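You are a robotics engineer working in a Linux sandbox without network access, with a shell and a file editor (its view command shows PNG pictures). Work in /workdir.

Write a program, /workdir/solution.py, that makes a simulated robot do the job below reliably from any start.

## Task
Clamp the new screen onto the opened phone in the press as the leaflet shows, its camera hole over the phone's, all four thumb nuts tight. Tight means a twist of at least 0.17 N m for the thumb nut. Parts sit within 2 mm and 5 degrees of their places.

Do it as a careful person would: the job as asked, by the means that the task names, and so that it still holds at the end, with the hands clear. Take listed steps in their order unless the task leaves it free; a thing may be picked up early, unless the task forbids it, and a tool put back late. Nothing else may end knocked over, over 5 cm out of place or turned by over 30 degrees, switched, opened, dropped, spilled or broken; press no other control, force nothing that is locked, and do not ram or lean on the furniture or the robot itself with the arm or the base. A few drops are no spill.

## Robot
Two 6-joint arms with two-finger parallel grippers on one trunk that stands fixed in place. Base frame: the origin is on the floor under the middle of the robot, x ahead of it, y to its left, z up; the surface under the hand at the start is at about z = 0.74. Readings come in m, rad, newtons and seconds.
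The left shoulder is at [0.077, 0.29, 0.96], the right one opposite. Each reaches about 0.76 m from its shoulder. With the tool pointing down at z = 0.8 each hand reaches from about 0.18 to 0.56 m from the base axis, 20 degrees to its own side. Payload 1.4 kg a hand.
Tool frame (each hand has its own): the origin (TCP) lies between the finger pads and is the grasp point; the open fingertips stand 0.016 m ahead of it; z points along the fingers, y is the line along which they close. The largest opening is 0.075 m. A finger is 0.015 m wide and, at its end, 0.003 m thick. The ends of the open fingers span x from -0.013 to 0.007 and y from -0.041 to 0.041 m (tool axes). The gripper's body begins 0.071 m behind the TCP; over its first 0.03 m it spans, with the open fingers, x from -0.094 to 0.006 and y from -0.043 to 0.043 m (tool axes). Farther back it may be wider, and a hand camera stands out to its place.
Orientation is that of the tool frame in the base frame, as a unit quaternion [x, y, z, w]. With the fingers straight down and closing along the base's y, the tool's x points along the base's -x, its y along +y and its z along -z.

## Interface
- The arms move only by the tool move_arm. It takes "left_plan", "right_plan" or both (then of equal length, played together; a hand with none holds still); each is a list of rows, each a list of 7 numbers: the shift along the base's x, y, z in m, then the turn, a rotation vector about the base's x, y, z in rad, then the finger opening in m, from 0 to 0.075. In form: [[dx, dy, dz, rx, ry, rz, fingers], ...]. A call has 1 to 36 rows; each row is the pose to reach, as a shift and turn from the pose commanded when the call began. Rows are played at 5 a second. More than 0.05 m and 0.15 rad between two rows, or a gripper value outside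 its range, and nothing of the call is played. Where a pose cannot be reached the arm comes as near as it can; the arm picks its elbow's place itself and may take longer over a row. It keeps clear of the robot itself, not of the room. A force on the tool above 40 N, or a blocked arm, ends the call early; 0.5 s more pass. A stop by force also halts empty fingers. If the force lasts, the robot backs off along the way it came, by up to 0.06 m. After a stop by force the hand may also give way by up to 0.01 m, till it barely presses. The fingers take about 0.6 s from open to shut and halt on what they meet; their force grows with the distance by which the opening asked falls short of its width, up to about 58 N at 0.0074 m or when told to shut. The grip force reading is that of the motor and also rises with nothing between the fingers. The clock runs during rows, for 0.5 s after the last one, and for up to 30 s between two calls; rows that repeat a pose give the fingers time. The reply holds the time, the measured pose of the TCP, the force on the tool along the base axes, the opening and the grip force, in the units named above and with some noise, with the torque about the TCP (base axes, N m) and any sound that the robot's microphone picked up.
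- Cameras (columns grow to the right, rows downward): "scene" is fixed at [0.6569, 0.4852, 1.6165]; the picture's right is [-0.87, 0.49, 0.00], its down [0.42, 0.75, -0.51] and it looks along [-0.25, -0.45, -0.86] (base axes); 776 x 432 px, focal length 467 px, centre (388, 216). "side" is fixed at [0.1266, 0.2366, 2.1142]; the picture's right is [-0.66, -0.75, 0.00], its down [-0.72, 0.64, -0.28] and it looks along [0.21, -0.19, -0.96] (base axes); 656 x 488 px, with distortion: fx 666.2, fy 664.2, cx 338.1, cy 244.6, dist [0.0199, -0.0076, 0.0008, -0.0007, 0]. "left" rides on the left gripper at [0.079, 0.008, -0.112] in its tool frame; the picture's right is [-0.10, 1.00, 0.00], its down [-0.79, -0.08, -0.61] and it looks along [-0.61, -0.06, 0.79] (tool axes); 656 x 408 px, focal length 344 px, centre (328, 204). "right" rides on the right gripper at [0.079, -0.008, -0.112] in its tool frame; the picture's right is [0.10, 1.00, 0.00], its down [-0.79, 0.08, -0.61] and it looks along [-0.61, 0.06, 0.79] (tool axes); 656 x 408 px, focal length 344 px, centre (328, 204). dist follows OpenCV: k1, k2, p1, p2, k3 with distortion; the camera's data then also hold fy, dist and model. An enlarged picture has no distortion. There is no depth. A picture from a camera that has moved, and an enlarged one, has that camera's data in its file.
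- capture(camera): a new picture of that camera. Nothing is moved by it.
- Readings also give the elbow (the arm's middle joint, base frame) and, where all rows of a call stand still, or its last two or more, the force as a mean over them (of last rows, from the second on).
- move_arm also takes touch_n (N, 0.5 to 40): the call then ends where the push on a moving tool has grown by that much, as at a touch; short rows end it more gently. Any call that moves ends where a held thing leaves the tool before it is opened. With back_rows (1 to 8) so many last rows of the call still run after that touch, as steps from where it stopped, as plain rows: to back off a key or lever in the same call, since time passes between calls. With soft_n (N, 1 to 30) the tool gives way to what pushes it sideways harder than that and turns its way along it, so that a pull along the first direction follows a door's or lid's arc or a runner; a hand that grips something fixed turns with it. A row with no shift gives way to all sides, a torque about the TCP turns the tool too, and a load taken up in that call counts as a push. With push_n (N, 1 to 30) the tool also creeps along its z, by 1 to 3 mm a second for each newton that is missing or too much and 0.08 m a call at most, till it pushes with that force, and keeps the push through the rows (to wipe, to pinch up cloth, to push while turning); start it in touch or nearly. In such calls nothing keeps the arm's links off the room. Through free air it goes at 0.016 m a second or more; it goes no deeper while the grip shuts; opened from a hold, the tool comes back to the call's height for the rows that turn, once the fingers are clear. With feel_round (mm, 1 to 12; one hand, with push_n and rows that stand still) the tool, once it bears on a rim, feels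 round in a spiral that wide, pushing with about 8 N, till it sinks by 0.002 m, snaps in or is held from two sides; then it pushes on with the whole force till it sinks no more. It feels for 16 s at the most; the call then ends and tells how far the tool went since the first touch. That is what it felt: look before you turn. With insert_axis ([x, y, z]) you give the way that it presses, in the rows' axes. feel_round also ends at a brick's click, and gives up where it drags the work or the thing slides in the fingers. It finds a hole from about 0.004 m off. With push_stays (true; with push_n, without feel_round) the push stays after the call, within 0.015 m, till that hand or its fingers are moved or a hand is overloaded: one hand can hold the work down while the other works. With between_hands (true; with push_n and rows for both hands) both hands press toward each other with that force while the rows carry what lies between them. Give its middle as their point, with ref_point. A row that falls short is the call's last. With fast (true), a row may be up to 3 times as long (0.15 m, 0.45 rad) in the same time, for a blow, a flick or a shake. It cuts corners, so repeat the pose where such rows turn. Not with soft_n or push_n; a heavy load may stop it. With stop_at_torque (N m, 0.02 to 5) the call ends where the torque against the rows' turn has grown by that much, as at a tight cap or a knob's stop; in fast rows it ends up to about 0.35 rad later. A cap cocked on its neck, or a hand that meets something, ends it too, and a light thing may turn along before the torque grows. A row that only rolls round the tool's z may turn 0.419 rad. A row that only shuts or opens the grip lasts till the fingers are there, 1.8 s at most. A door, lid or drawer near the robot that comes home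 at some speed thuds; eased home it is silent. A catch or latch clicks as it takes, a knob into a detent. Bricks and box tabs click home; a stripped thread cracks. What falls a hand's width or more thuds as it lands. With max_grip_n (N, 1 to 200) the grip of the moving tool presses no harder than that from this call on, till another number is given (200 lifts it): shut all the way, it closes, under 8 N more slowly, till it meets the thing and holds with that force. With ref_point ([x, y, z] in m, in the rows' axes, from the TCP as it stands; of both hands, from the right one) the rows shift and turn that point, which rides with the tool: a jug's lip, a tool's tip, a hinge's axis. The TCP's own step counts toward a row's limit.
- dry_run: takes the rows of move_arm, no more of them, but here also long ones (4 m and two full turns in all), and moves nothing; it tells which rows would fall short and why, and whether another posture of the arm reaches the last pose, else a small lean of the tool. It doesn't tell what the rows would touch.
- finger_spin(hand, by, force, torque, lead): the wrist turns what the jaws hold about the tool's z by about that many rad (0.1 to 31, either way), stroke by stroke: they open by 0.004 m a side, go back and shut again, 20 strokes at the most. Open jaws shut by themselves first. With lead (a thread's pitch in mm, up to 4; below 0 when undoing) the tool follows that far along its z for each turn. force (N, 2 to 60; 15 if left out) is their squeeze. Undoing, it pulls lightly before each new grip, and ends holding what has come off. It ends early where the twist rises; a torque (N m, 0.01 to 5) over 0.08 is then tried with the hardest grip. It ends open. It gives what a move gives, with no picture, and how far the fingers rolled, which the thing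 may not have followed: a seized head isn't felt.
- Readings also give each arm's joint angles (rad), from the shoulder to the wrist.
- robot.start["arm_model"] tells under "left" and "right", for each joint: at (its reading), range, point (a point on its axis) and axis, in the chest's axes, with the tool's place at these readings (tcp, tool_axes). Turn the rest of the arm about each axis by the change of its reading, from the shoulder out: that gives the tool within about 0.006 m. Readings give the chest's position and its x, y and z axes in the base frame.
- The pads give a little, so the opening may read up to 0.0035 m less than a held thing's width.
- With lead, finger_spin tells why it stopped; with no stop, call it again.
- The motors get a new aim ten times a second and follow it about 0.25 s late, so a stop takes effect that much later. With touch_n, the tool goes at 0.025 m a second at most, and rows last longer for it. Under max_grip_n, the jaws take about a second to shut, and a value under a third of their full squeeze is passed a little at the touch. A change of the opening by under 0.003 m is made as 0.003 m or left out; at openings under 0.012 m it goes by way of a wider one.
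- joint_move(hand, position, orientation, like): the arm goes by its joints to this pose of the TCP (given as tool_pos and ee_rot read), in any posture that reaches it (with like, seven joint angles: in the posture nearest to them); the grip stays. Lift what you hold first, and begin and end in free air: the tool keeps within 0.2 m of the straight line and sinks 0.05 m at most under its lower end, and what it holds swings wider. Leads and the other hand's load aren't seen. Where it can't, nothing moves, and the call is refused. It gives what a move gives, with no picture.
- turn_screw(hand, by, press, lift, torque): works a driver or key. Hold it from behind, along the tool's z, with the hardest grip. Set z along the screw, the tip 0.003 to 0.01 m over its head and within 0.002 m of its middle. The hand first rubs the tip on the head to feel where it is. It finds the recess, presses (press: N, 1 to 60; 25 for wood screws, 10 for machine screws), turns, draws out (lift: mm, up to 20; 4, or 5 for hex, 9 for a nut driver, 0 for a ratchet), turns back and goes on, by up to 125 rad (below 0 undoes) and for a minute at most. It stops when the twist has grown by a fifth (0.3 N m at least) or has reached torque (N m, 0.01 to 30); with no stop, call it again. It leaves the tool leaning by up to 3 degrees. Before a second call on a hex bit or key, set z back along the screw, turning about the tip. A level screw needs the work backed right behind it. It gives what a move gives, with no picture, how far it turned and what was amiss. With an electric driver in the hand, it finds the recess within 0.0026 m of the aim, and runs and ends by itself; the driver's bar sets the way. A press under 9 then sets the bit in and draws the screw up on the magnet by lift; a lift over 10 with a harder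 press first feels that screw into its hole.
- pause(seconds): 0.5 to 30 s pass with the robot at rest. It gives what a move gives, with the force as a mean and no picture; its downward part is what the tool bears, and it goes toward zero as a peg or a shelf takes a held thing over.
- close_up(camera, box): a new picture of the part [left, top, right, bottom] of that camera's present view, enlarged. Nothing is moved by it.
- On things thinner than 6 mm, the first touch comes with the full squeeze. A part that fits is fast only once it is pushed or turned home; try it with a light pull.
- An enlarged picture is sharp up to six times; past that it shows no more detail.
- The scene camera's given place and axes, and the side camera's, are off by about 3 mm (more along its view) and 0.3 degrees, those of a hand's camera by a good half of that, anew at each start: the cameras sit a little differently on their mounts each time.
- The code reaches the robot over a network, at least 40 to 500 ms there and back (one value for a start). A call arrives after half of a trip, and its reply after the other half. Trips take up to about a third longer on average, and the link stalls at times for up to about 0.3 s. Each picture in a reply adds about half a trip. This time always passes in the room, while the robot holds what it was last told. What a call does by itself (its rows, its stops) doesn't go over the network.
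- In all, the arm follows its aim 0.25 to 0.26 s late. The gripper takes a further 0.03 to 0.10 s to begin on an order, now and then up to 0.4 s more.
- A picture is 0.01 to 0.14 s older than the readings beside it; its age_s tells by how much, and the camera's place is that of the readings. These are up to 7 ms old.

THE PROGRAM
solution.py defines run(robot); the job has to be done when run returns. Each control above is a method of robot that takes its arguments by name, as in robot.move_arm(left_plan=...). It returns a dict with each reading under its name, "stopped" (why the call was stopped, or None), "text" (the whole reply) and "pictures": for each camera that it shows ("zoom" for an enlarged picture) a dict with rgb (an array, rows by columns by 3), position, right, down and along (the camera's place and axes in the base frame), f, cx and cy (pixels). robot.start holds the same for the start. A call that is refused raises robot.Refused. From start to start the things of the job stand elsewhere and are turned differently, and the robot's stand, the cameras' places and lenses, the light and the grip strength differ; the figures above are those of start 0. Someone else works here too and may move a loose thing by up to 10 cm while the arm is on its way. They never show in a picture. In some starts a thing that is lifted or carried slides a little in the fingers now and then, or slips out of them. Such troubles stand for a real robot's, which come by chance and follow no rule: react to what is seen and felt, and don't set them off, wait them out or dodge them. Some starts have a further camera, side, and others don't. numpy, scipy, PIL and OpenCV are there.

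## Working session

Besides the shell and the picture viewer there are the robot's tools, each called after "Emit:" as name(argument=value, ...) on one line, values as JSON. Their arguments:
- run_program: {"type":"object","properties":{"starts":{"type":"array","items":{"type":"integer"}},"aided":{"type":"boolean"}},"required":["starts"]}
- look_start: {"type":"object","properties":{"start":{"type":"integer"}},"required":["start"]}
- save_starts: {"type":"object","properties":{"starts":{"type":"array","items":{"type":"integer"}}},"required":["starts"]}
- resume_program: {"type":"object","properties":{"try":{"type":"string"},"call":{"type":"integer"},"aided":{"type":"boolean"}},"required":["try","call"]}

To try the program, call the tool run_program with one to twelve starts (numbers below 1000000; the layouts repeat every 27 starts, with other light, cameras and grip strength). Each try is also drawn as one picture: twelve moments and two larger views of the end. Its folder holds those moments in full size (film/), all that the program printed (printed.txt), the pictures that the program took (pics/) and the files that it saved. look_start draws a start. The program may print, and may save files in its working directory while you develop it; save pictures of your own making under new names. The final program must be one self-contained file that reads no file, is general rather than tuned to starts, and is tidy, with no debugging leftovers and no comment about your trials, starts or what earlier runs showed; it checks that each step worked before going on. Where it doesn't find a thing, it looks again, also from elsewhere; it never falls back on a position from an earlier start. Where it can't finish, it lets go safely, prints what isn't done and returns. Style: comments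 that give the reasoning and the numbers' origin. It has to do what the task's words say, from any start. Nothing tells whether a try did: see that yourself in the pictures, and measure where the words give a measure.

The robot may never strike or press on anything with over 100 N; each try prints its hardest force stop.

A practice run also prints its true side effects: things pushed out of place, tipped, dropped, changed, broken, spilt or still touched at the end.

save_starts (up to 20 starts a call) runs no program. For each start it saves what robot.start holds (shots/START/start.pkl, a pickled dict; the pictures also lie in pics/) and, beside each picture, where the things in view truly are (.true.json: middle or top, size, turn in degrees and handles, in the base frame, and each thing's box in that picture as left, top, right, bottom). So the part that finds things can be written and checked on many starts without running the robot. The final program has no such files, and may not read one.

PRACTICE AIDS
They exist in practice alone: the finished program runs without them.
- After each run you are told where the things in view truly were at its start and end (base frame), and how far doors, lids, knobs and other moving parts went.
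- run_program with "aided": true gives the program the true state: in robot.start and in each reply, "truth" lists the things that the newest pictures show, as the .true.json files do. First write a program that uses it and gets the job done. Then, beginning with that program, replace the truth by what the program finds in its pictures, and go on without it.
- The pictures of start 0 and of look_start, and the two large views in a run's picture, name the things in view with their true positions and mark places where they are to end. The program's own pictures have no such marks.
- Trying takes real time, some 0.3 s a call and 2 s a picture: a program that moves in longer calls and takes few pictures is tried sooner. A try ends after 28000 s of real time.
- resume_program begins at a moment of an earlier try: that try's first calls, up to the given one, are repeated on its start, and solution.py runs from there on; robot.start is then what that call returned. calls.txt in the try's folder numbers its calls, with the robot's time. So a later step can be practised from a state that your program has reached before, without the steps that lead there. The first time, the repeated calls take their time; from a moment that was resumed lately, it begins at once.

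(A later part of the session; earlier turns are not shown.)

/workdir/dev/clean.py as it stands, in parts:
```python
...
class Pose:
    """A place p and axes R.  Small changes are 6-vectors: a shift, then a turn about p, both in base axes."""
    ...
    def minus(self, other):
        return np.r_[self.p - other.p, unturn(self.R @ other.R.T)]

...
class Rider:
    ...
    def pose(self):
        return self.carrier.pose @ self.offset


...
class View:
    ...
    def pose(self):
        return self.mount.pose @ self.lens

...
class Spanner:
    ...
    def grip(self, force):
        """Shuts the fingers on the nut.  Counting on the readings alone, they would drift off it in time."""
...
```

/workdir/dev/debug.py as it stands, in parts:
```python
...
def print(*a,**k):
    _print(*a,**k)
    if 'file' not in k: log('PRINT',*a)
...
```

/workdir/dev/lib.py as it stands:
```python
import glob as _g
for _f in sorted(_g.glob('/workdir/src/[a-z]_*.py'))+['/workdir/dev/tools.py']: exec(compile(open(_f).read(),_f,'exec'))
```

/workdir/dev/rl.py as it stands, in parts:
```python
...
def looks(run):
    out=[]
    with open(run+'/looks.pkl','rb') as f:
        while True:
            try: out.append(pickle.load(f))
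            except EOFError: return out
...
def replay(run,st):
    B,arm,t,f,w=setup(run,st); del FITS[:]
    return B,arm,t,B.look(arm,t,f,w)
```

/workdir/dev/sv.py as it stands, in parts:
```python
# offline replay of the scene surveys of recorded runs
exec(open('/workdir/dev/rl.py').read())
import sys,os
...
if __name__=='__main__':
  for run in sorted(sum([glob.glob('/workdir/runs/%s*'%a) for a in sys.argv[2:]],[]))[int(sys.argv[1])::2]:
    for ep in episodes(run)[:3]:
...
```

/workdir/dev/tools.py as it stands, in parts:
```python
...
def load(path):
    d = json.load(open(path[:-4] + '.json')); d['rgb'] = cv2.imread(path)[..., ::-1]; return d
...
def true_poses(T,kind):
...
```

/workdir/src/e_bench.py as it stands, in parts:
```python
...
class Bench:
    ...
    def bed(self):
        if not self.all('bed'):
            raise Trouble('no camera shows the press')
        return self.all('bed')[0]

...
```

Emit:
run_program(starts=[31,32,33,37,39], aided=true)

```text
start 31: the program ran to its end; ended at 1143 s after 730 calls; force stops 0; side effects: none; picture: runs/042_start31/film.png
truly, at the start (base frame, m): red press pad middle [0.526, -0.24, 0.748], turned -84.0 degrees; gold opened phone middle [0.477, 0.195, 0.748], turned -93.0 degrees; white-rimmed screen middle [0.446, 0.247, 0.754], turned -159.0 degrees; clear press plate middle [0.514, -0.133, 0.762], turned -84.0 degrees; thumb nut middle [0.407, -0.102, 0.751], turned -84.0 degrees; thumb nut middle [0.412, -0.154, 0.751], turned -84.0 degrees; thumb nut middle [0.418, -0.206, 0.751], turned -84.0 degrees; thumb nut middle [0.423, -0.257, 0.751], turned -84.0 degrees; blue parts tray middle [0.494, -0.171, 0.745], turned -84.0 degrees; screen press bed middle [0.51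, 0.04, 0.769], turned -90.0 degrees; blue parts tray middle [0.479, 0.241, 0.745], turned -93.0 degrees
truly, at the end (base frame, m): red press pad middle [0.51, 0.04, 0.758], turned -90.0 degrees; gold opened phone middle [0.51, 0.04, 0.766], turned -90.0 degrees; white-rimmed screen middle [0.51, 0.04, 0.772], turned -90.0 degrees; clear press plate middle [0.509, 0.039, 0.792], turned -90.0 degrees; thumb nut middle [0.536, 0.06, 0.804], turned -104.0 degrees; thumb nut middle [0.52, 0.068, 0.793], turned -41.0 degrees; thumb nut middle [0.571, 0.083, 0.797], turned 72.0 degrees; thumb nut middle [0.549, 0.076, 0.793], turned -111.0 degrees; blue parts tray middle [0.479, 0.241, 0.745], turned -93.0 degrees; blue parts tray middle [0.494, -0.171, 0.745], turned -84.0 degrees
Trouble in setting on nut 1: dropped on purpose.
Trouble in setting on nut 1: dropped on purpose.
Trouble in setting on nut 1: dropped on purpose.
Trouble in setting on nut 1: dropped on purpose.
Trouble in setting on nut 1: dropped on purpose.
Trouble in setting on nut 1: dropped on purpose.
Trouble in setting on nut 1: dropped on purpose.
Trouble in setting on nut 1: dropped on purpose.
Trouble in setting on nut 1: dropped on purpose.
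Trouble in setting on nut 1: the left camera does not show the nut where it was.
Trouble in setting on nut 1: the left camera does not show the nut where it was.
Trouble in setting on nut 1: the left camera does not show the nut where it was.
Not done: setting on nut 1.

start 32: the program ran to its end; ended at 974 s after 793 calls; force stops 0; side effects: none; picture: runs/042_start32/film.png
truly, at the start (base frame, m): red press pad middle [0.564, -0.246, 0.748], turned -93.0 degrees; gold opened phone middle [0.57, 0.196, 0.748], turned -89.0 degrees; white-rimmed screen middle [0.612, 0.316, 0.752], turned -69.0 degrees; clear press plate middle [0.569, -0.138, 0.762], turned -93.0 degrees; thumb nut middle [0.468, -0.091, 0.751], turned -93.0 degrees; thumb nut middle [0.465, -0.143, 0.751], turned -93.0 degrees; thumb nut middle [0.462, -0.195, 0.751], turned -93.0 degrees; thumb nut middle [0.46, -0.247, 0.751], turned -93.0 degrees; screen press bed middle [0.56, 0.04, 0.769], turned -90.0 degrees; blue parts tray middle [0.569, 0.242, 0.745], turned -89.0 degrees
truly, at the end (base frame, m): red press pad middle [0.56, 0.04, 0.758], turned -90.0 degrees; gold opened phone middle [0.56, 0.04, 0.766], turned -90.0 degrees; white-rimmed screen middle [0.56, 0.041, 0.772], turned -90.0 degrees; clear press plate middle [0.56, 0.041, 0.792], turned -90.0 degrees; thumb nut middle [0.529, -0.072, 0.756], turned 82.0 degrees; thumb nut middle [0.5, 0.033, 0.793], turned 44.0 degrees; thumb nut middle [0.602, 0.09, 0.793], turned -21.0 degrees; thumb nut middle [0.57, 0.076, 0.797], turned 101.0 degrees
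Trouble in setting on nut 1: dropped on purpose.
Trouble in setting on nut 1: dropped on purpose.
Trouble in setting on nut 1: dropped on purpose.
Trouble in setting on nut 1: dropped on purpose.
Trouble in setting on nut 1: dropped on purpose.
Trouble in setting on nut 1: the right arm stopped: stopped in row 6 (right hand): the held thing left the tool; the commanded pose is now the measured one.
Trouble in setting on nut 1: dropped on purpose.
Trouble in setting on nut 1: dropped on purpose.
Trouble in setting on nut 1: dropped on purpose.
Trouble in setting on nut 1: dropped on purpose.
The screen is clamped on and all four nuts are tight.

start 33: the program ran to its end; ended at 942 s after 722 calls; force stops 0; side effects: none; picture: runs/042_start33/film.png
truly, at the start (base frame, m): red press pad middle [0.585, -0.279, 0.748], turned -88.0 degrees; gold opened phone middle [0.536, 0.171, 0.748], turned -84.0 degrees; white-rimmed screen middle [0.507, 0.194, 0.754], turned 37.0 degrees; clear press plate middle [0.581, -0.171, 0.762], turned -88.0 degrees; thumb nut middle [0.476, -0.133, 0.751], turned -88.0 degrees; thumb nut middle [0.478, -0.185, 0.751], turned -88.0 degrees; thumb nut middle [0.479, -0.237, 0.751], turned -88.0 degrees; thumb nut middle [0.481, -0.289, 0.751], turned -88.0 degrees; blue parts tray middle [0.558, -0.208, 0.745], turned -88.0 degrees; screen press bed middle [0.56, -0.01, 0.769], turned -90.0 degrees; blue parts tray middle [0.531, 0.217, 0.745], turned -84.0 degrees
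truly, at the end (base frame, m): red press pad middle [0.56, -0.01, 0.758], turned -90.0 degrees; gold opened phone middle [0.56, -0.01, 0.766], turned -90.0 degrees; white-rimmed screen middle [0.56, -0.01, 0.772], turned -90.0 degrees; clear press plate middle [0.56, -0.01, 0.792], turned -90.0 degrees; thumb nut middle [0.508, 0.006, 0.798], turned 0.0 degrees; thumb nut middle [0.602, 0.04, 0.793], turned -26.0 degrees; thumb nut middle [0.542, -0.087, 0.754], turned -5.0 degrees; thumb nut middle [0.58, -0.088, 0.756], turned -56.0 degrees; blue parts tray middle [0.531, 0.217, 0.745], turned -84.0 degrees
Trouble in setting on nut 1: dropped on purpose.
Trouble in setting on nut 1: dropped on purpose.
Trouble in setting on nut 1: dropped on purpose.
Trouble in setting on nut 1: dropped on purpose.
Trouble in setting on nut 1: dropped on purpose.
Trouble in setting on nut 1: dropped on purpose.
Trouble in setting on nut 1: dropped on purpose.
The screen is clamped on and all four nuts are tight.

start 37: the program ran to its end; ended at 2736 s after 2093 calls; force stops 0; side effects: none; picture: runs/042_start37/film.png
truly, at the start (base frame, m): red press pad middle [0.535, -0.392, 0.748], turned -90.0 degrees; gold opened phone middle [0.523, 0.055, 0.748], turned -90.0 degrees; white-rimmed screen middle [0.455, 0.099, 0.754], turned 13.0 degrees; clear press plate middle [0.535, -0.284, 0.762], turned -90.0 degrees; thumb nut middle [0.431, -0.242, 0.751], turned -90.0 degrees; thumb nut middle [0.431, -0.294, 0.751], turned -90.0 degrees; thumb nut middle [0.431, -0.346, 0.751], turned -90.0 degrees; thumb nut middle [0.431, -0.398, 0.751], turned -90.0 degrees; blue parts tray middle [0.522, 0.101, 0.745], turned -90.0 degrees; screen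 press bed middle [0.51, -0.11, 0.769], turned -90.0 degrees; blue parts tray middle [0.51, -0.32, 0.745], turned -90.0 degrees
truly, at the end (base frame, m): red press pad middle [0.51, -0.11, 0.758], turned -90.0 degrees; gold opened phone middle [0.51, -0.11, 0.766], turned -90.0 degrees; white-rimmed screen middle [0.51, -0.11, 0.772], turned -90.0 degrees; clear press plate middle [0.303, -0.167, 0.758], turned -50.0 degrees; thumb nut middle [0.431, -0.242, 0.751], turned -90.0 degrees; thumb nut middle [0.431, -0.294, 0.751], turned -90.0 degrees; thumb nut middle [0.431, -0.346, 0.751], turned -90.0 degrees; thumb nut middle [0.431, -0.398, 0.751], turned -90.0 degrees; blue parts tray middle [0.51, -0.32, 0.745], turned -90.0 degrees
Trouble in laying in the plate: the plate does not go down in the press.
Trouble in laying in the plate: the plate does not go down in the press.
Trouble in laying in the plate: the plate does not go down in the press.
Trouble in laying in the plate: the plate does not go down in the press.
Trouble in laying in the plate: the plate does not go down in the press.
Trouble in laying in the plate: the plate does not go down in the press.
Trouble in laying in the plate: the plate does not go down in the press.
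Trouble in laying in the plate: the right camera does not show the plate where it was.
Trouble in laying in the plate: the right camera does not show the plate where it was.
Trouble in laying in the plate: the right camera does not show the plate where it was.
Trouble in laying in the plate: the right camera does not show the plate where it was.
Trouble in laying in the plate: the right camera does not show the plate where it was.
Not done: laying in the plate, setting on nut 1.

start 39: the program ran to its end; ended at 1030 s after 677 calls; force stops 0; side effects: none; picture: runs/042_start39/film.png
truly, at the start (base frame, m): red press pad middle [0.568, -0.244, 0.748], turned -97.0 degrees; gold opened phone middle [0.529, 0.232, 0.748], turned -116.0 degrees; white-rimmed screen middle [0.582, 0.29, 0.753], turned -10.0 degrees; clear press plate middle [0.581, -0.137, 0.762], turned -97.0 degrees; thumb nut middle [0.483, -0.083, 0.751], turned -97.0 degrees; thumb nut middle [0.476, -0.135, 0.751], turned -97.0 degrees; thumb nut middle [0.47, -0.186, 0.751], turned -97.0 degrees; thumb nut middle [0.464, -0.238, 0.751], turned -97.0 degrees; screen press bed middle [0.56, 0.04, 0.769], turned -90.0 degrees; blue parts tray middle [0.55, 0.273, 0.745], turned -116.0 degrees
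truly, at the end (base frame, m): red press pad middle [0.56, 0.04, 0.758], turned -90.0 degrees; gold opened phone middle [0.56, 0.04, 0.766], turned -90.0 degrees; white-rimmed screen middle [0.56, 0.04, 0.772], turned -90.0 degrees; clear press plate middle [0.561, 0.04, 0.792], turned -90.0 degrees; thumb nut middle [0.582, 0.091, 0.798], turned -159.0 degrees; thumb nut middle [0.591, 0.023, 0.798], turned 179.0 degrees; thumb nut middle [0.557, -0.024, 0.761], turned 70.0 degrees; thumb nut middle [0.497, -0.035, 0.754], turned 28.0 degrees; blue parts tray middle [0.549, 0.273, 0.745], turned -116.0 degrees
Trouble in laying in the plate: the right arm stopped: stopped in row 8 (right hand): the held thing left the tool; the commanded pose is now the measured one.
Trouble in setting on nut 1: dropped on purpose.
Trouble in setting on nut 1: dropped on purpose.
Trouble in setting on nut 1: dropped on purpose.
Trouble in setting on nut 1: dropped on purpose.
Trouble in setting on nut 1: dropped on purpose.
Trouble in setting on nut 1: dropped on purpose.
Trouble in setting on nut 1: the left arm stopped: stopped in row 4 (left hand): the held thing left the tool; the commanded pose is now the measured one.
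Trouble in setting on nut 1: dropped on purpose.
The screen is clamped on and all four nuts are tight.
```

```bash
cd /workdir; for s in 31 32 33 39; do echo == $s; grep "FELL" runs/042_start$s/log.txt | cut -c1-260; done; echo; grep -n "STEP laying in the plate" runs/042_start37/log.txt | head -2; awk '/STEP laying in the plate/{f=1} f' runs/042_start37/log.txt | head -70 | cut -c1-250
```

```text
== 31
[ 509|312| 512s] FELL nut from (42.3 50.0 89.2) to [('(14.4 32.9 53.0)', 49.0, 'tilt', 180, [0.786, 0.801])]
[ 565|345| 568s] FELL nut from (0.2 -103.5 88.2) to [('(-27.0 -151.4 11.0)', 9.0, 'tilt', 0, [0.744, 0.759])]
[ 649|389| 634s] FELL nut from (22.7 -108.1 86.2) to [('(14.4 -151.1 11.0)', 5.0, 'tilt', 0, [0.744, 0.759])]
[ 726|429| 695s] FELL nut from (37.4 -34.4 85.5) to [('(30.5 -91.0 18.0)', 13.0, 'tilt', 0, [0.751, 0.766])]
[ 807|468| 755s] FELL nut from (41.3 37.9 89.9) to [('(43.8 -7.5 58.0)', -16.0, 'tilt', 90, [0.781, 0.815])]
[ 911|513| 821s] FELL nut from (20.7 3.3 86.5) to [('(-12.0 -43.5 53.0)', 22.0, 'tilt', 0, [0.786, 0.801])]
[ 995|555| 885s] FELL nut from (47.2 16.5 79.2) to [('(65.3 47.7 58.0)', 163.0, 'tilt', 93, [0.78, 0.815]), ('(35.3 -29.3 53.0)', 17.0, 'tilt', 0, [0.786, 0.801])]
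[1075|593| 942s] FELL nut from (41.3 50.5 87.1) to [('(65.5 47.9 57.0)', 163.0, 'tilt', 93, [0.78, 0.815]), ('(43.5 39.9 53.0)', -21.0, 'tilt', 0, [0.786, 0.801])]
[1159|629|1001s] FELL nut from (39.3 36.4 87.8) to [('(29.9 23.6 64.0)', -14.0, 'tilt', 36, [0.788, 0.82]), ('(64.9 46.6 57.0)', 162.0, 'tilt', 93, [0.78, 0.815])]
== 32
[ 397|289| 385s] FELL nut from (3.3 -20.5 85.6) to [('(-33.9 -106.2 16.0)', 172.0, 'tilt', 157, [0.744, 0.768])]
[ 441|323| 429s] FELL nut from (43.9 50.4 89.7) to [('(52.2 46.8 53.0)', 70.0, 'tilt', 180, [0.786, 0.801])]
[ 520|383| 508s] FELL nut from (-3.5 -12.2 87.0) to [('(-83.8 -72.2 7.0)', 18.0, 'tilt', 180, [0.74, 0.755])]
[ 578|420| 555s] FELL nut from (14.8 -20.9 90.8) to [('(-9.8 -73.2 7.0)', 145.0, 'tilt', 180, [0.74, 0.755])]
[ 699|491| 646s] FELL nut from (-7.4 19.0 84.6) to [('(-63.8 -2.2 53.0)', 134.0, 'tilt', 180, [0.786, 0.801])]
[ 830|573| 735s] FELL nut from (-29.4 6.9 84.5) to [('(-154.8 -25.2 7.0)', 115.0, 'tilt', 180, [0.74, 0.755])]
[ 888|608| 776s] FELL nut from (-26.1 11.7 85.8) to [('(-139.8 -7.2 7.0)', 114.0, 'tilt', 180, [0.74, 0.755])]
[ 952|649| 822s] FELL nut from (14.8 34.2 82.7) to [('(-56.8 36.8 53.0)', 161.0, 'tilt', 0, [0.786, 0.801])]
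[1013|687| 866s] FELL nut from (42.0 47.7 78.2) to [('(13.2 41.8 58.0)', 198.0, 'tilt', 90, [0.785, 0.811])]
== 33
[ 443|296| 428s] FELL nut from (-32.5 -60.2 85.2) to [('(-61.6 -94.7 12.0)', 4.0, 'tilt', 7, [0.743, 0.761])]
[ 494|328| 476s] FELL nut from (36.5 39.8 87.9) to [('(-26.6 21.3 58.0)', 90.0, 'tilt', 90, [0.782, 0.814])]
[ 581|394| 550s] FELL nut from (33.5 -31.3 83.7) to [('(21.5 -73.7 17.0)', 41.0, 'tilt', 46, [0.74, 0.774])]
[ 749|498| 667s] FELL nut from (-20.0 -91.9 87.8) to [('(-52.5 -128.6 11.0)', 5.0, 'tilt', 0, [0.744, 0.759]), ('(21.5 -73.6 17.0)', 41.0, 'tilt', 46, [0.74, 0.774])]
[ 819|536| 716s] FELL nut from (32.2 -4.8 85.9) to [('(-15.5 -71.6 14.0)', 85.0, 'tilt', 135, [0.739, 0.769]), ('(22.5 -72.6 16.0)', 35.0, 'tilt', 36, [0.741, 0.772])]
[ 983|623| 814s] FELL nut from (25.1 4.5 89.9) to [('(-2.5 -44.6 53.0)', 11.0, 'tilt', 0, [0.786, 0.801]), ('(-15.5 -71.6 14.0)', 85.0, 'tilt', 135, [0.739, 0.769])]
[1082|658| 862s] FELL nut from (43.3 50.2 91.0) to [('(-42.5 21.3 58.0)', 91.0, 'tilt', 90, [0.783, 0.813]), ('(64.5 39.3 53.0)', 64.0, 'tilt', 180, [0.786, 0.801]), ('(-15.5 -71.7 14.0)', 85.0, 'tilt', 136, [0.739, 0.769])]
== 39
[ 517|334| 522s] FELL nut from (43.8 48.7 86.3) to [('(29.0 21.3 58.0)', 90.0, 'tilt', 90, [0.784, 0.812])]
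[ 571|368| 577s] FELL nut from (27.7 5.3 88.4) to [('(9.0 -49.6 53.0)', 15.0, 'tilt', 0, [0.786, 0.801])]
[ 644|402| 631s] FELL nut from (19.9 -40.3 88.2) to [('(4.0 -68.6 21.0)', 160.0, 'tilt', 180, [0.754, 0.769])]
[ 750|460| 722s] FELL nut from (-88.3 -96.7 86.6) to [('(-120.0 -129.6 7.0)', 38.0, 'tilt', 0, [0.74, 0.755])]
[ 826|503| 781s] FELL nut from (18.1 -4.3 86.8) to [('(8.0 -47.6 53.0)', 15.0, 'tilt', 0, [0.786, 0.801])]
[ 897|540| 836s] FELL nut from (40.7 39.2 87.0) to [('(38.0 -21.6 58.0)', 268.0, 'tilt', 90, [0.783, 0.813])]
[1038|618| 947s] FELL nut from (-23.1 -35.0 87.8) to [('(-56.0 -79.6 14.0)', 118.0, 'tilt', 130, [0.736, 0.772])]

103:[ 373|232| 367s] STEP laying in the plate
176:[ 734|449| 643s] STEP laying in the plate
[ 373|232| 367s] STEP laying in the plate
[ 373|232| 367s] plan plate r lean 20 along   0 hd    0 c 0.0 o26 -> (0.51 -0.12   -0) c 0.1 o26
[ 379|235| 375s] look r  all 0.96/0.71 surp (0.5 0.1 1.0)(-0.3 0.1 -0.1) err (2.2 -12.2 -0.6)(2.0 0.9 -2.9) pad:0.78 bed:0.94 parts:0.94 scree:0.97 *plate:0.92  2.5s
[ 383|238| 379s] look r  all 0.98/0.76 surp (-0.5 -0.5 -1.6)(0.1 -0.0 -0.0) err (1.6 -12.9 -2.4)(2.2 0.9 -2.8) bed:0.96 parts:0.95 *plate:0.96  2.1s
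[ 387|243| 385s] look r  all 0.97/0.77 surp (0.4 -0.1 0.6)(0.0 -0.2 0.0) err (2.0 -13.0 -1.8)(2.2 0.8 -2.8) bed:0.93 parts:0.95 *plate:0.96  2.0s
[ 387|243| 385s]   over (0.7 0.6 22.6)(-0.1 -0.1 0.1)
[ 391|245| 390s]   closed (13.8) (0.3 0.4 -0.9)(-0.1 0.1 0.0) [0.7 0.4 3.3]
[ 395|248| 394s] look r  all 0.93/0.66 surp (-0.8 -0.1 -0.7)(-0.1 0.1 0.0) err (1.2 -13.1 -2.4)(2.1 0.9 -2.9) bed:0.91 parts:0.94 scree:0.75 phone:0.05 LOAD 0.93/0.72 (-0.1 0.0 -1.4)(-0.1 -0.0 0.1) 2.6s
[ 395|248| 394s]   grip (0.4 0.1 -1.4)(-0.1 0.0 0.0)
[ 403|253| 402s] look r  all 0.85/0.51 surp (0.1 0.2 -0.5)(-0.0 0.1 0.1) err (1.9 -14.4 -4.1)(1.4 1.5 -2.7) bed:0.90 parts:0.31 phone:0.48 scree:0.98 LOAD 0.93/0.59 (-0.1 -0.0 -0.1)(0.1 -0.0 -0.0) 2.5s
[ 408|257| 407s] look r  all 0.91/0.51 surp (-0.0 -0.2 -0.1)(-0.1 0.0 -0.0) err (2.0 -14.7 -4.2)(1.3 1.5 -2.7) bed:0.91 parts:0.90 phone:0.39 scree:0.98 LOAD 0.93/0.62 (0.1 0.0 -0.0)(-0.1 0.2 -0.0) 2.4s
[ 408|257| 407s]   hover (0.2 -0.6 0.2)(0.2 0.2 0.0)
[ 410|258| 410s]   rub (0.4 -0.6 -2.5)(0.0 0.3 0.1) [-0.2 -0.2 -1.1]
[ 411|259| 411s]   rub (0.9 -0.5 -2.3)(-0.2 0.4 -0.1) [-2.2 -1.8 -2.3]
[ 413|260| 413s]   rub (1.3 -0.3 -3.3)(-0.4 0.8 0.0) [-1.8 -1.5 -2.2]
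[ 433|273| 428s] look r  all 0.96/0.59 surp (-0.3 -0.5 0.6)(0.1 -0.2 -0.1) err (1.7 -15.3 -3.6)(1.4 1.4 -2.8) bed:0.87 parts:0.90 phone:0.93 scree:0.98 LOAD 0.72/0.48 (-0.1 -0.9 -6.9)(1.0 -0.1 -0.8) 3.7s
[ 433|273| 428s]   end (-1.9 -0.4 6.5)(-1.0 0.2 0.4) (5.1 7.9 7.4 5.6) [-2.6  0.6  0.9] [([0.51, -0.109, 0.792], 0.0, 0, [0.774, 0.81])]
[ 440|278| 434s] look r  all 0.90/0.53 surp (0.1 0.3 -0.7)(0.0 0.1 0.1) err (1.8 -14.8 -4.4)(1.5 1.5 -2.7) bed:0.90 parts:0.90 phone:0.43 scree:0.97 LOAD 0.93/0.60 (0.1 0.9 6.9)(-0.9 0.2 0.7) 2.6s
[ 446|282| 439s] look r  all 0.89/0.51 surp (-0.1 -0.4 -0.6)(-0.0 -0.0 -0.0) err (1.7 -15.2 -5.0)(1.5 1.5 -2.7) bed:0.89 parts:0.90 phone:0.39 scree:0.97 LOAD 0.93/0.62 (0.0 -0.0 0.0)(-0.1 0.0 0.0) 3.2s
[ 446|282| 439s]   hover (0.4 -0.6 -0.2)(0.2 -0.1 -0.1)
[ 448|283| 441s]   rub (-1.0 -0.9 -2.4)(0.1 0.3 -0.0) [-0.7 -0.6 -1.6]
[ 449|284| 443s]   rub (0.9 -0.1 -2.7)(-0.1 0.6 0.0) [ 0.   0.4 -2.2]
[ 451|285| 444s]   rub (0.6 -0.6 -2.6)(-0.2 0.7 0.0) [-1.3  0.3 -1.9]
[ 460|292| 452s] look r  all 0.89/0.51 surp (-0.2 0.1 0.9)(0.0 -0.0 0.0) err (1.5 -15.1 -4.0)(1.4 1.5 -2.7) bed:0.89 parts:0.90 phone:0.40 scree:0.96 LOAD 0.93/0.64 (-0.0 -0.0 0.0)(-0.0 -0.0 -0.0) 2.8s
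[ 465|296| 457s] look r  all 0.90/0.52 surp (0.4 0.1 -0.2)(0.0 0.0 -0.1) err (1.9 -15.1 -4.2)(1.5 1.5 -2.8) bed:0.91 parts:0.90 phone:0.40 scree:0.97 LOAD 0.93/0.64 (0.0 0.0 0.0)(-0.0 -0.0 0.0) 2.8s
[ 465|296| 457s]   hover (-0.0 -0.2 0.3)(0.0 0.0 0.0)
[ 467|297| 459s]   rub (-4.1 -0.6 0.1)(0.0 0.0 0.0) [-0.2 -0.3  1.1]
[ 469|298| 461s]   rub (-2.3 0.1 0.0)(0.0 -0.1 -0.1) [-0.8  0.1 -1.3]
[ 471|299| 462s]   rub (-1.1 0.6 -0.8)(-0.0 0.0 -0.1) [-0.7  0.  -1.6]
[ 472|300| 464s]   rub (-0.5 -0.4 -4.4)(-0.1 0.4 -0.1) [-1.6 -0.1 -1.5]
[ 491|312| 478s] look r  all 0.96/0.60 surp (-0.1 0.2 0.5)(-0.0 -0.1 0.0) err (1.8 -15.0 -3.7)(1.5 1.4 -2.7) bed:0.87 parts:0.90 phone:0.92 scree:0.98 LOAD 0.75/0.46 (0.1 -0.9 -7.2)(0.9 -0.1 -0.6) 3.2s
[ 491|312| 478s]   end (-2.3 -0.3 6.4)(-1.1 0.0 0.3) (5.2 7.6 7.5 5.3) [0.9 0.5 2.9] [([0.51, -0.109, 0.792], 0.0, 0, [0.774, 0.81])]
[ 498|317| 484s] look r  all 0.93/0.55 surp (0.1 0.4 -0.1)(0.1 0.1 0.2) err (1.9 -14.5 -4.0)(1.5 1.5 -2.5) bed:0.96 parts:0.89 phone:0.50 scree:0.97 LOAD 0.92/0.57 (-0.2 0.9 7.2)(-0.9 -0.1 0.6) 2.6s
[ 503|320| 488s] look r  all 0.90/0.52 surp (0.1 -0.6 0.2)(-0.1 -0.0 -0.2) err (2.0 -15.1 -3.7)(1.5 1.4 -2.7) bed:0.91 parts:0.90 phone:0.39 scree:0.97 LOAD 0.93/0.62 (0.1 0.0 0.1)(-0.1 0.1 -0.0) 3.3s
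[ 508|324| 493s] look r  all 0.88/0.51 surp (-0.1 0.1 -0.4)(-0.0 0.1 0.1) err (1.9 -15.1 -4.1)(1.5 1.5 -2.6) bed:0.85 parts:0.90 phone:0.39 scree:0.97 LOAD 0.93/0.62 (0.0 0.0 -0.0)(0.0 -0.0 -0.0) 2.6s
[ 508|324| 493s]   hover (-0.1 -0.1 0.6)(-0.0 0.2 0.1)
[ 511|325| 496s]   rub (-0.2 -0.1 -0.7)(0.0 0.1 0.1) [-0.4  0.2 -2.1]
[ 512|326| 497s]   rub (-0.2 0.2 -3.3)(-0.0 0.4 0.2) [-2.  -0.6 -1.6]
[ 531|338| 511s] look r  all 0.97/0.60 surp (-0.0 -0.1 0.3)(-0.0 -0.0 -0.1) err (1.9 -15.3 -3.7)(1.5 1.5 -2.7) bed:0.91 parts:0.91 phone:0.92 scree:0.98 LOAD 0.77/0.49 (-0.2 -1.1 -7.9)(1.0 -1.0 -0.3) 3.8s
[ 531|338| 511s]   end (-2.6 -0.5 7.1)(-1.1 -0.9 -0.2) (6.9 7.3 9.3 4.9) [0.  0.8 1.7] [([0.51, -0.109, 0.792], 0.0, 0, [0.774, 0.81])]
[ 531|338| 511s] TROUBLE
[ 531|338| 511s] PRINT Trouble in laying in the plate: the plate does not go down in the press.
[ 548|345| 525s] look r  all 0.95/0.69 surp (-1.1 0.4 -0.0)(-0.3 -0.2 0.1) err (-0.2 -16.2 -2.8)(0.6 1.8 -2.6) bed:0.95 parts:0.65 phone:0.43 scree:0.88 phone:0.33 LOAD 0.91/0.35 (0.3 0.8 7.7)(-0.5 0.9 0.4) 2.9s
[ 562|353| 539s] find scene bed 0.99/1.74 (513.7 -122.0 0.0)y-0.1 t0.0
[ 564|354| 539s] find scene parts tray 0.97/1.65 0.58/0.99 0.74/1.22 0.50/0.89 (512.4 -330.4 -0.1)y-0.1 t0.1
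[ 571|358| 539s] find scene phone tray 0.98/1.49 0.47/0.79 0.77/1.29 0.63/1.02 0.73/1.26 0.48/0.78 0.50/0.89 0.73/1.26 0.50/0.86 0.98/1.51 0.77/1.30 0.74/1.03 (528.2 88.6 -0.1)y-179.7 t0.3
[ 579|362| 539s] find scene plate 0.17/0.62 0.32/0.69p 0.00/0.45 0.00/0.40p 0.00/0.33 0.00/0.32p 0.00/0.32 0.00/0.23p
[ 586|366| 539s] find scene nut 0.91/1.61 0.90/1.59 0.90/1.58 0.92/1.59 (433.9 -253.0 3.8)y-0.0 t0.0 (433.8 -304.9 3.9)y-0.0 t0.0 (433.6 -356.9 3.9)y-0.0 t0.0 (433.5 -408.9 4.0)y0.0 t0.0
[ 586|366| 539s] scout ['plate']
[ 592|369| 557s] look l  all 0.90/0.58 surp (-1.3 -3.1 0.3)(-1.7 0.4 0.0) err (5.5 -1.0 -7.7)(-1.2 4.1 0.3) phone:0.90  2.8s
[ 603|374| 557s] find left plate 0.00/0.39 0.01/0.33p 0.30/0.66 0.28/0.56p 0.29/0.53 0.33/0.54p 0.10/0.28 0.08/0.19p
[ 613|379| 557s] find scene plate 0.16/0.60 0.32/0.69p 0.01/0.40 0.19/0.58p 0.00/0.32 0.00/0.19p 0.06/0.31 0.35/0.57p
[ 613|379| 557s] scout ['plate']
[ 622|383| 576s] look r  all 0.96/0.70 surp (-0.3 1.3 0.4)(-0.0 -0.4 -0.3) err (1.4 -11.6 -0.7)(0.8 0.7 -3.5) pad:0.76 scree:0.88 phone:0.12 bed:0.95 parts:0.88 nut:0.82 nut:0.85 nut:0.84 nut:0.83  2.8s
[ 629|388| 576s] find right plate 0.00/0.28 0.26/0.49p 0.07/0.44 0.11/0.42p 0.00/0.39 0.00/0.32p 0.00/0.33 0.00/0.25p
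[ 638|393| 576s] find scene plate 0.00/0.44 0.32/0.71p 0.32/0.70 0.00/0.32p 0.00/0.29 0.00/0.29p 0.42/0.65 0.37/0.59p
[ 638|393| 576s] scout ['plate']
[ 646|397| 593s] look l  all 0.88/0.63 surp (-0.8 -0.2 0.8)(-0.5 0.0 -0.0) err (4.4 -0.6 -5.8)(-1.2 4.6 0.2) phone:0.88  2.3s
[ 654|402| 593s] find left plate 0.00/0.32 0.00/0.26p 0.47/0.79 0.42/0.69p 0.34/0.65 0.33/0.60p 0.13/0.47 0.04/0.35p
[ 662|407| 593s] find scene plate 0.00/0.45 0.32/0.71p 0.11/0.52 0.18/0.57p 0.00/0.34 0.00/0.32p 0.07/0.32 0.16/0.38p
[ 662|407| 593s] scout ['plate']
[ 669|411| 609s] look r  all 0.92/0.75 surp (-0.6 0.2 -0.2)(0.3 0.2 -0.2) err (3.9 -12.5 -1.8)(1.0 0.7 -3.4) scree:0.97 bed:0.96 parts:0.80 nut:0.83 nut:0.80  2.1s
[ 677|416| 609s] find right plate 0.20/0.48 0.68/0.96p 0.11/0.45 0.44/0.71p 0.06/0.34 0.43/0.68p 0.25/0.55 0.16/0.48p
[ 685|421| 609s] find scene plate 0.00/0.50 0.31/0.72p 0.00/0.45 0.00/0.40p 0.00/0.30 0.00/0.23p 0.43/0.67 0.39/0.62p
[ 685|421| 609s] scout ['plate']
[ 693|425| 626s] look l  all 0.93/0.59 surp (-4.2 -0.4 2.5)(-1.8 0.3 -0.3) err (3.1 -0.3 -5.6)(-1.9 3.6 -0.2) phone:0.93  2.5s
[ 700|430| 626s] find left plate 0.00/0.26 0.00/0.22p 0.09/0.49 0.15/0.49p 0.02/0.26 0.09/0.29p 0.06/0.44 0.16/0.53p
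[ 708|435| 626s] find scene plate 0.00/0.50 0.32/0.73p 0.11/0.53 0.20/0.58p 0.00/0.31 0.00/0.24p 0.07/0.32 0.39/0.61p
[ 708|435| 626s] scout ['plate']
[ 718|439| 643s] look r  all 0.98/0.74 surp (-1.0 1.8 -1.7)(-0.1 -0.7 -0.2) err (-1.1 -12.3 -2.5)(0.5 0.5 -3.5) scree:0.71 bed:0.96 parts:0.92 nut:0.86 nut:0.85 nut:0.85 nut:0.73  2.6s
```

```bash
cd /workdir && cat dev/vv.py; python3 dev/vv.py 042 37:257 37:273 37:345 37:362
```

```text
import sys,glob,cv2,numpy as np
# vv.py batch start:call start:call ...
T=[]
for a in sys.argv[2:]:
    s,n=a.split(':'); f=glob.glob('/workdir/runs/%s_start%s/v*.jpg'%(sys.argv[1],s))
    p=min(f,key=lambda x:abs(int(x.split('/v')[-1].split('_')[0])-int(n))); im=cv2.resize(cv2.imread(p),(656,408)); cv2.putText(im,s+' '+p.split('/')[-1][:-4],(4,400),0,.5,(0,255,255),1); T.append(im)
if len(T)%2 and len(T)>1: T.append(T[0]*0)
cv2.imwrite('/workdir/dev/m.png',T[0] if len(T)==1 else np.vstack([np.hstack(T[i:i+2]) for i in range(0,len(T),2)]))
```

View /workdir/dev/m.png

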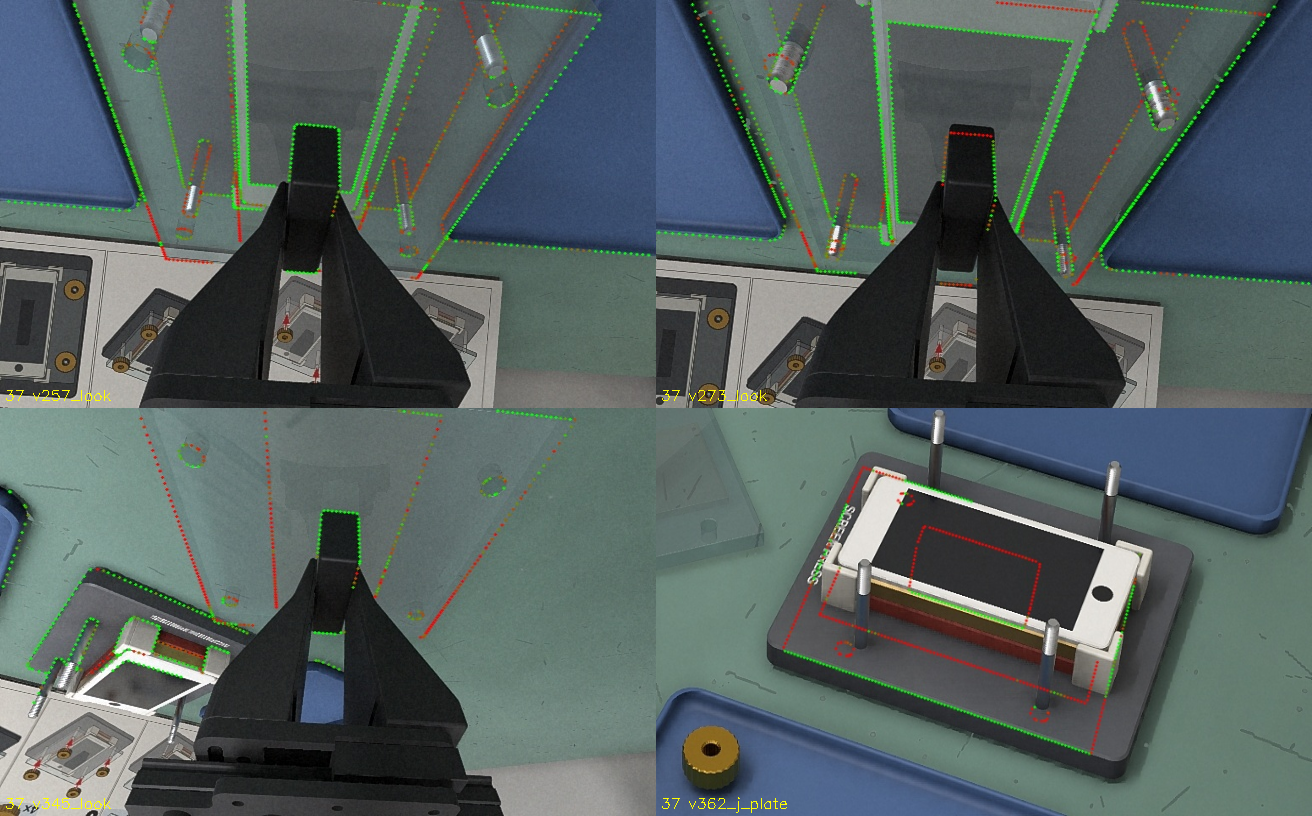

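```bash
cd /workdir && cat > dev/t4.py <<'E'
# replays the looks with the plate in hand or as target; prints the change of grip and the error against the truth
exec(open('/workdir/dev/rl.py').read())
import sys
for run in sorted(sum([glob.glob('/workdir/runs/%s*'%a) for a in sys.argv[2:]],[]))[int(sys.argv[1])::2]:
    out=[]; n=0
    for st in looks(run):
        l=st['loads'][st['look'][0]]
        if l and st['things'][l[0]][0]=='plate' and n<7:
            n+=1; g0=Pose(*st['arms'][st['look'][0]]['grip']); B,arm,t,shown=replay(run,st)
            T=st['truth']; tp,tb=true_poses(T,'plate'),true_poses(T,'bed')
            d=arm.grip.minus(g0); s='%.1f'%(np.linalg.norm(d[:3])*1000)+('' if arm.load in shown else '!')
            if tp and tb and np.linalg.norm(tp[0].p[:2]-tb[0].p[:2])<.01:
                e=(arm.load.pose.p-B.bed.pose.p)-(tp[0].p-tb[0].p); s+='[%.0f %.0f %.0f]'%tuple(e*1000)
            out.append(s)
    print(run[-11:],' '.join(out),flush=True)
E
cat > dev/par.sh <<'E'
#!/bin/bash
cd /workdir; f=$1; shift; python3 $f 0 "$@" > dev/o0.txt 2>&1 & python3 $f 1 "$@" > dev/o1.txt 2>&1; wait; sort dev/o0.txt dev/o1.txt
E
chmod +x dev/par.sh; export OMP_NUM_THREADS=1 OPENBLAS_NUM_THREADS=1; time dev/par.sh dev/t4.py 042 041
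```

```text
041_start28 
041_start29 1.5 0.1[-0 -0 1] 0.2[1 0 -0] 0.3[0 -0 -1]
041_start30 1.7 0.1[0 -1 1] 0.1[0 -1 -0] 0.1[0 0 -0]
041_start34 1.0 0.1[-0 -0 -0] 0.1[0 -0 1] 0.1[0 -0 -0] 0.1[0 0 -0]
041_start35 1.4 4.8 1.6 0.5[-0 -0 2] 0.0[-0 -0 0] 0.3[0 -0 -0]
041_start36 0.3 0.1[-0 -0 1] 0.2[0 1 0] 0.2[0 -0 -0]
041_start38 0.6 0.1[-0 -1 0] 0.1[0 -1 1] 0.3[0 0 -0]
041_start40 0.2 0.1[-0 -1 2] 0.1[-0 -1 0] 0.2[-0 -1 1]
041_start43 0.9 0.1[-0 -1 1] 0.0[-0 -1 -0] 1.2[-0 -0 1]
041_start45 1.2 0.1[-1 0 1] 0.2[1 0 -0] 0.5[-1 -0 1]
042_start31 0.9 0.2[-0 -0 0] 0.1[0 0 0] 0.3[0 0 -0]
042_start32 1.4 0.1[-0 -1 1] 0.2[-1 -1 1] 1.7[-1 -1 1]
042_start33 1.3 0.3[0 0 1] 0.3[-1 -0 1] 0.2[-0 -1 0] 0.1[1 0 -0] 0.1[-1 -0 0]
042_start37 1.4 0.1[-0 -0 0] 0.1[0 0 0] 7.0[-2 -1 7] 7.0[-1 -0 2] 0.0[0 0 -0] 0.0[0 -0 0]
042_start39 0.1 0.6 0.1[-0 -1 2] 0.1[-0 -1 -0] 0.2[0 -0 0]
real	0m12.548s
user	0m20.680s
sys	0m2.653s
```

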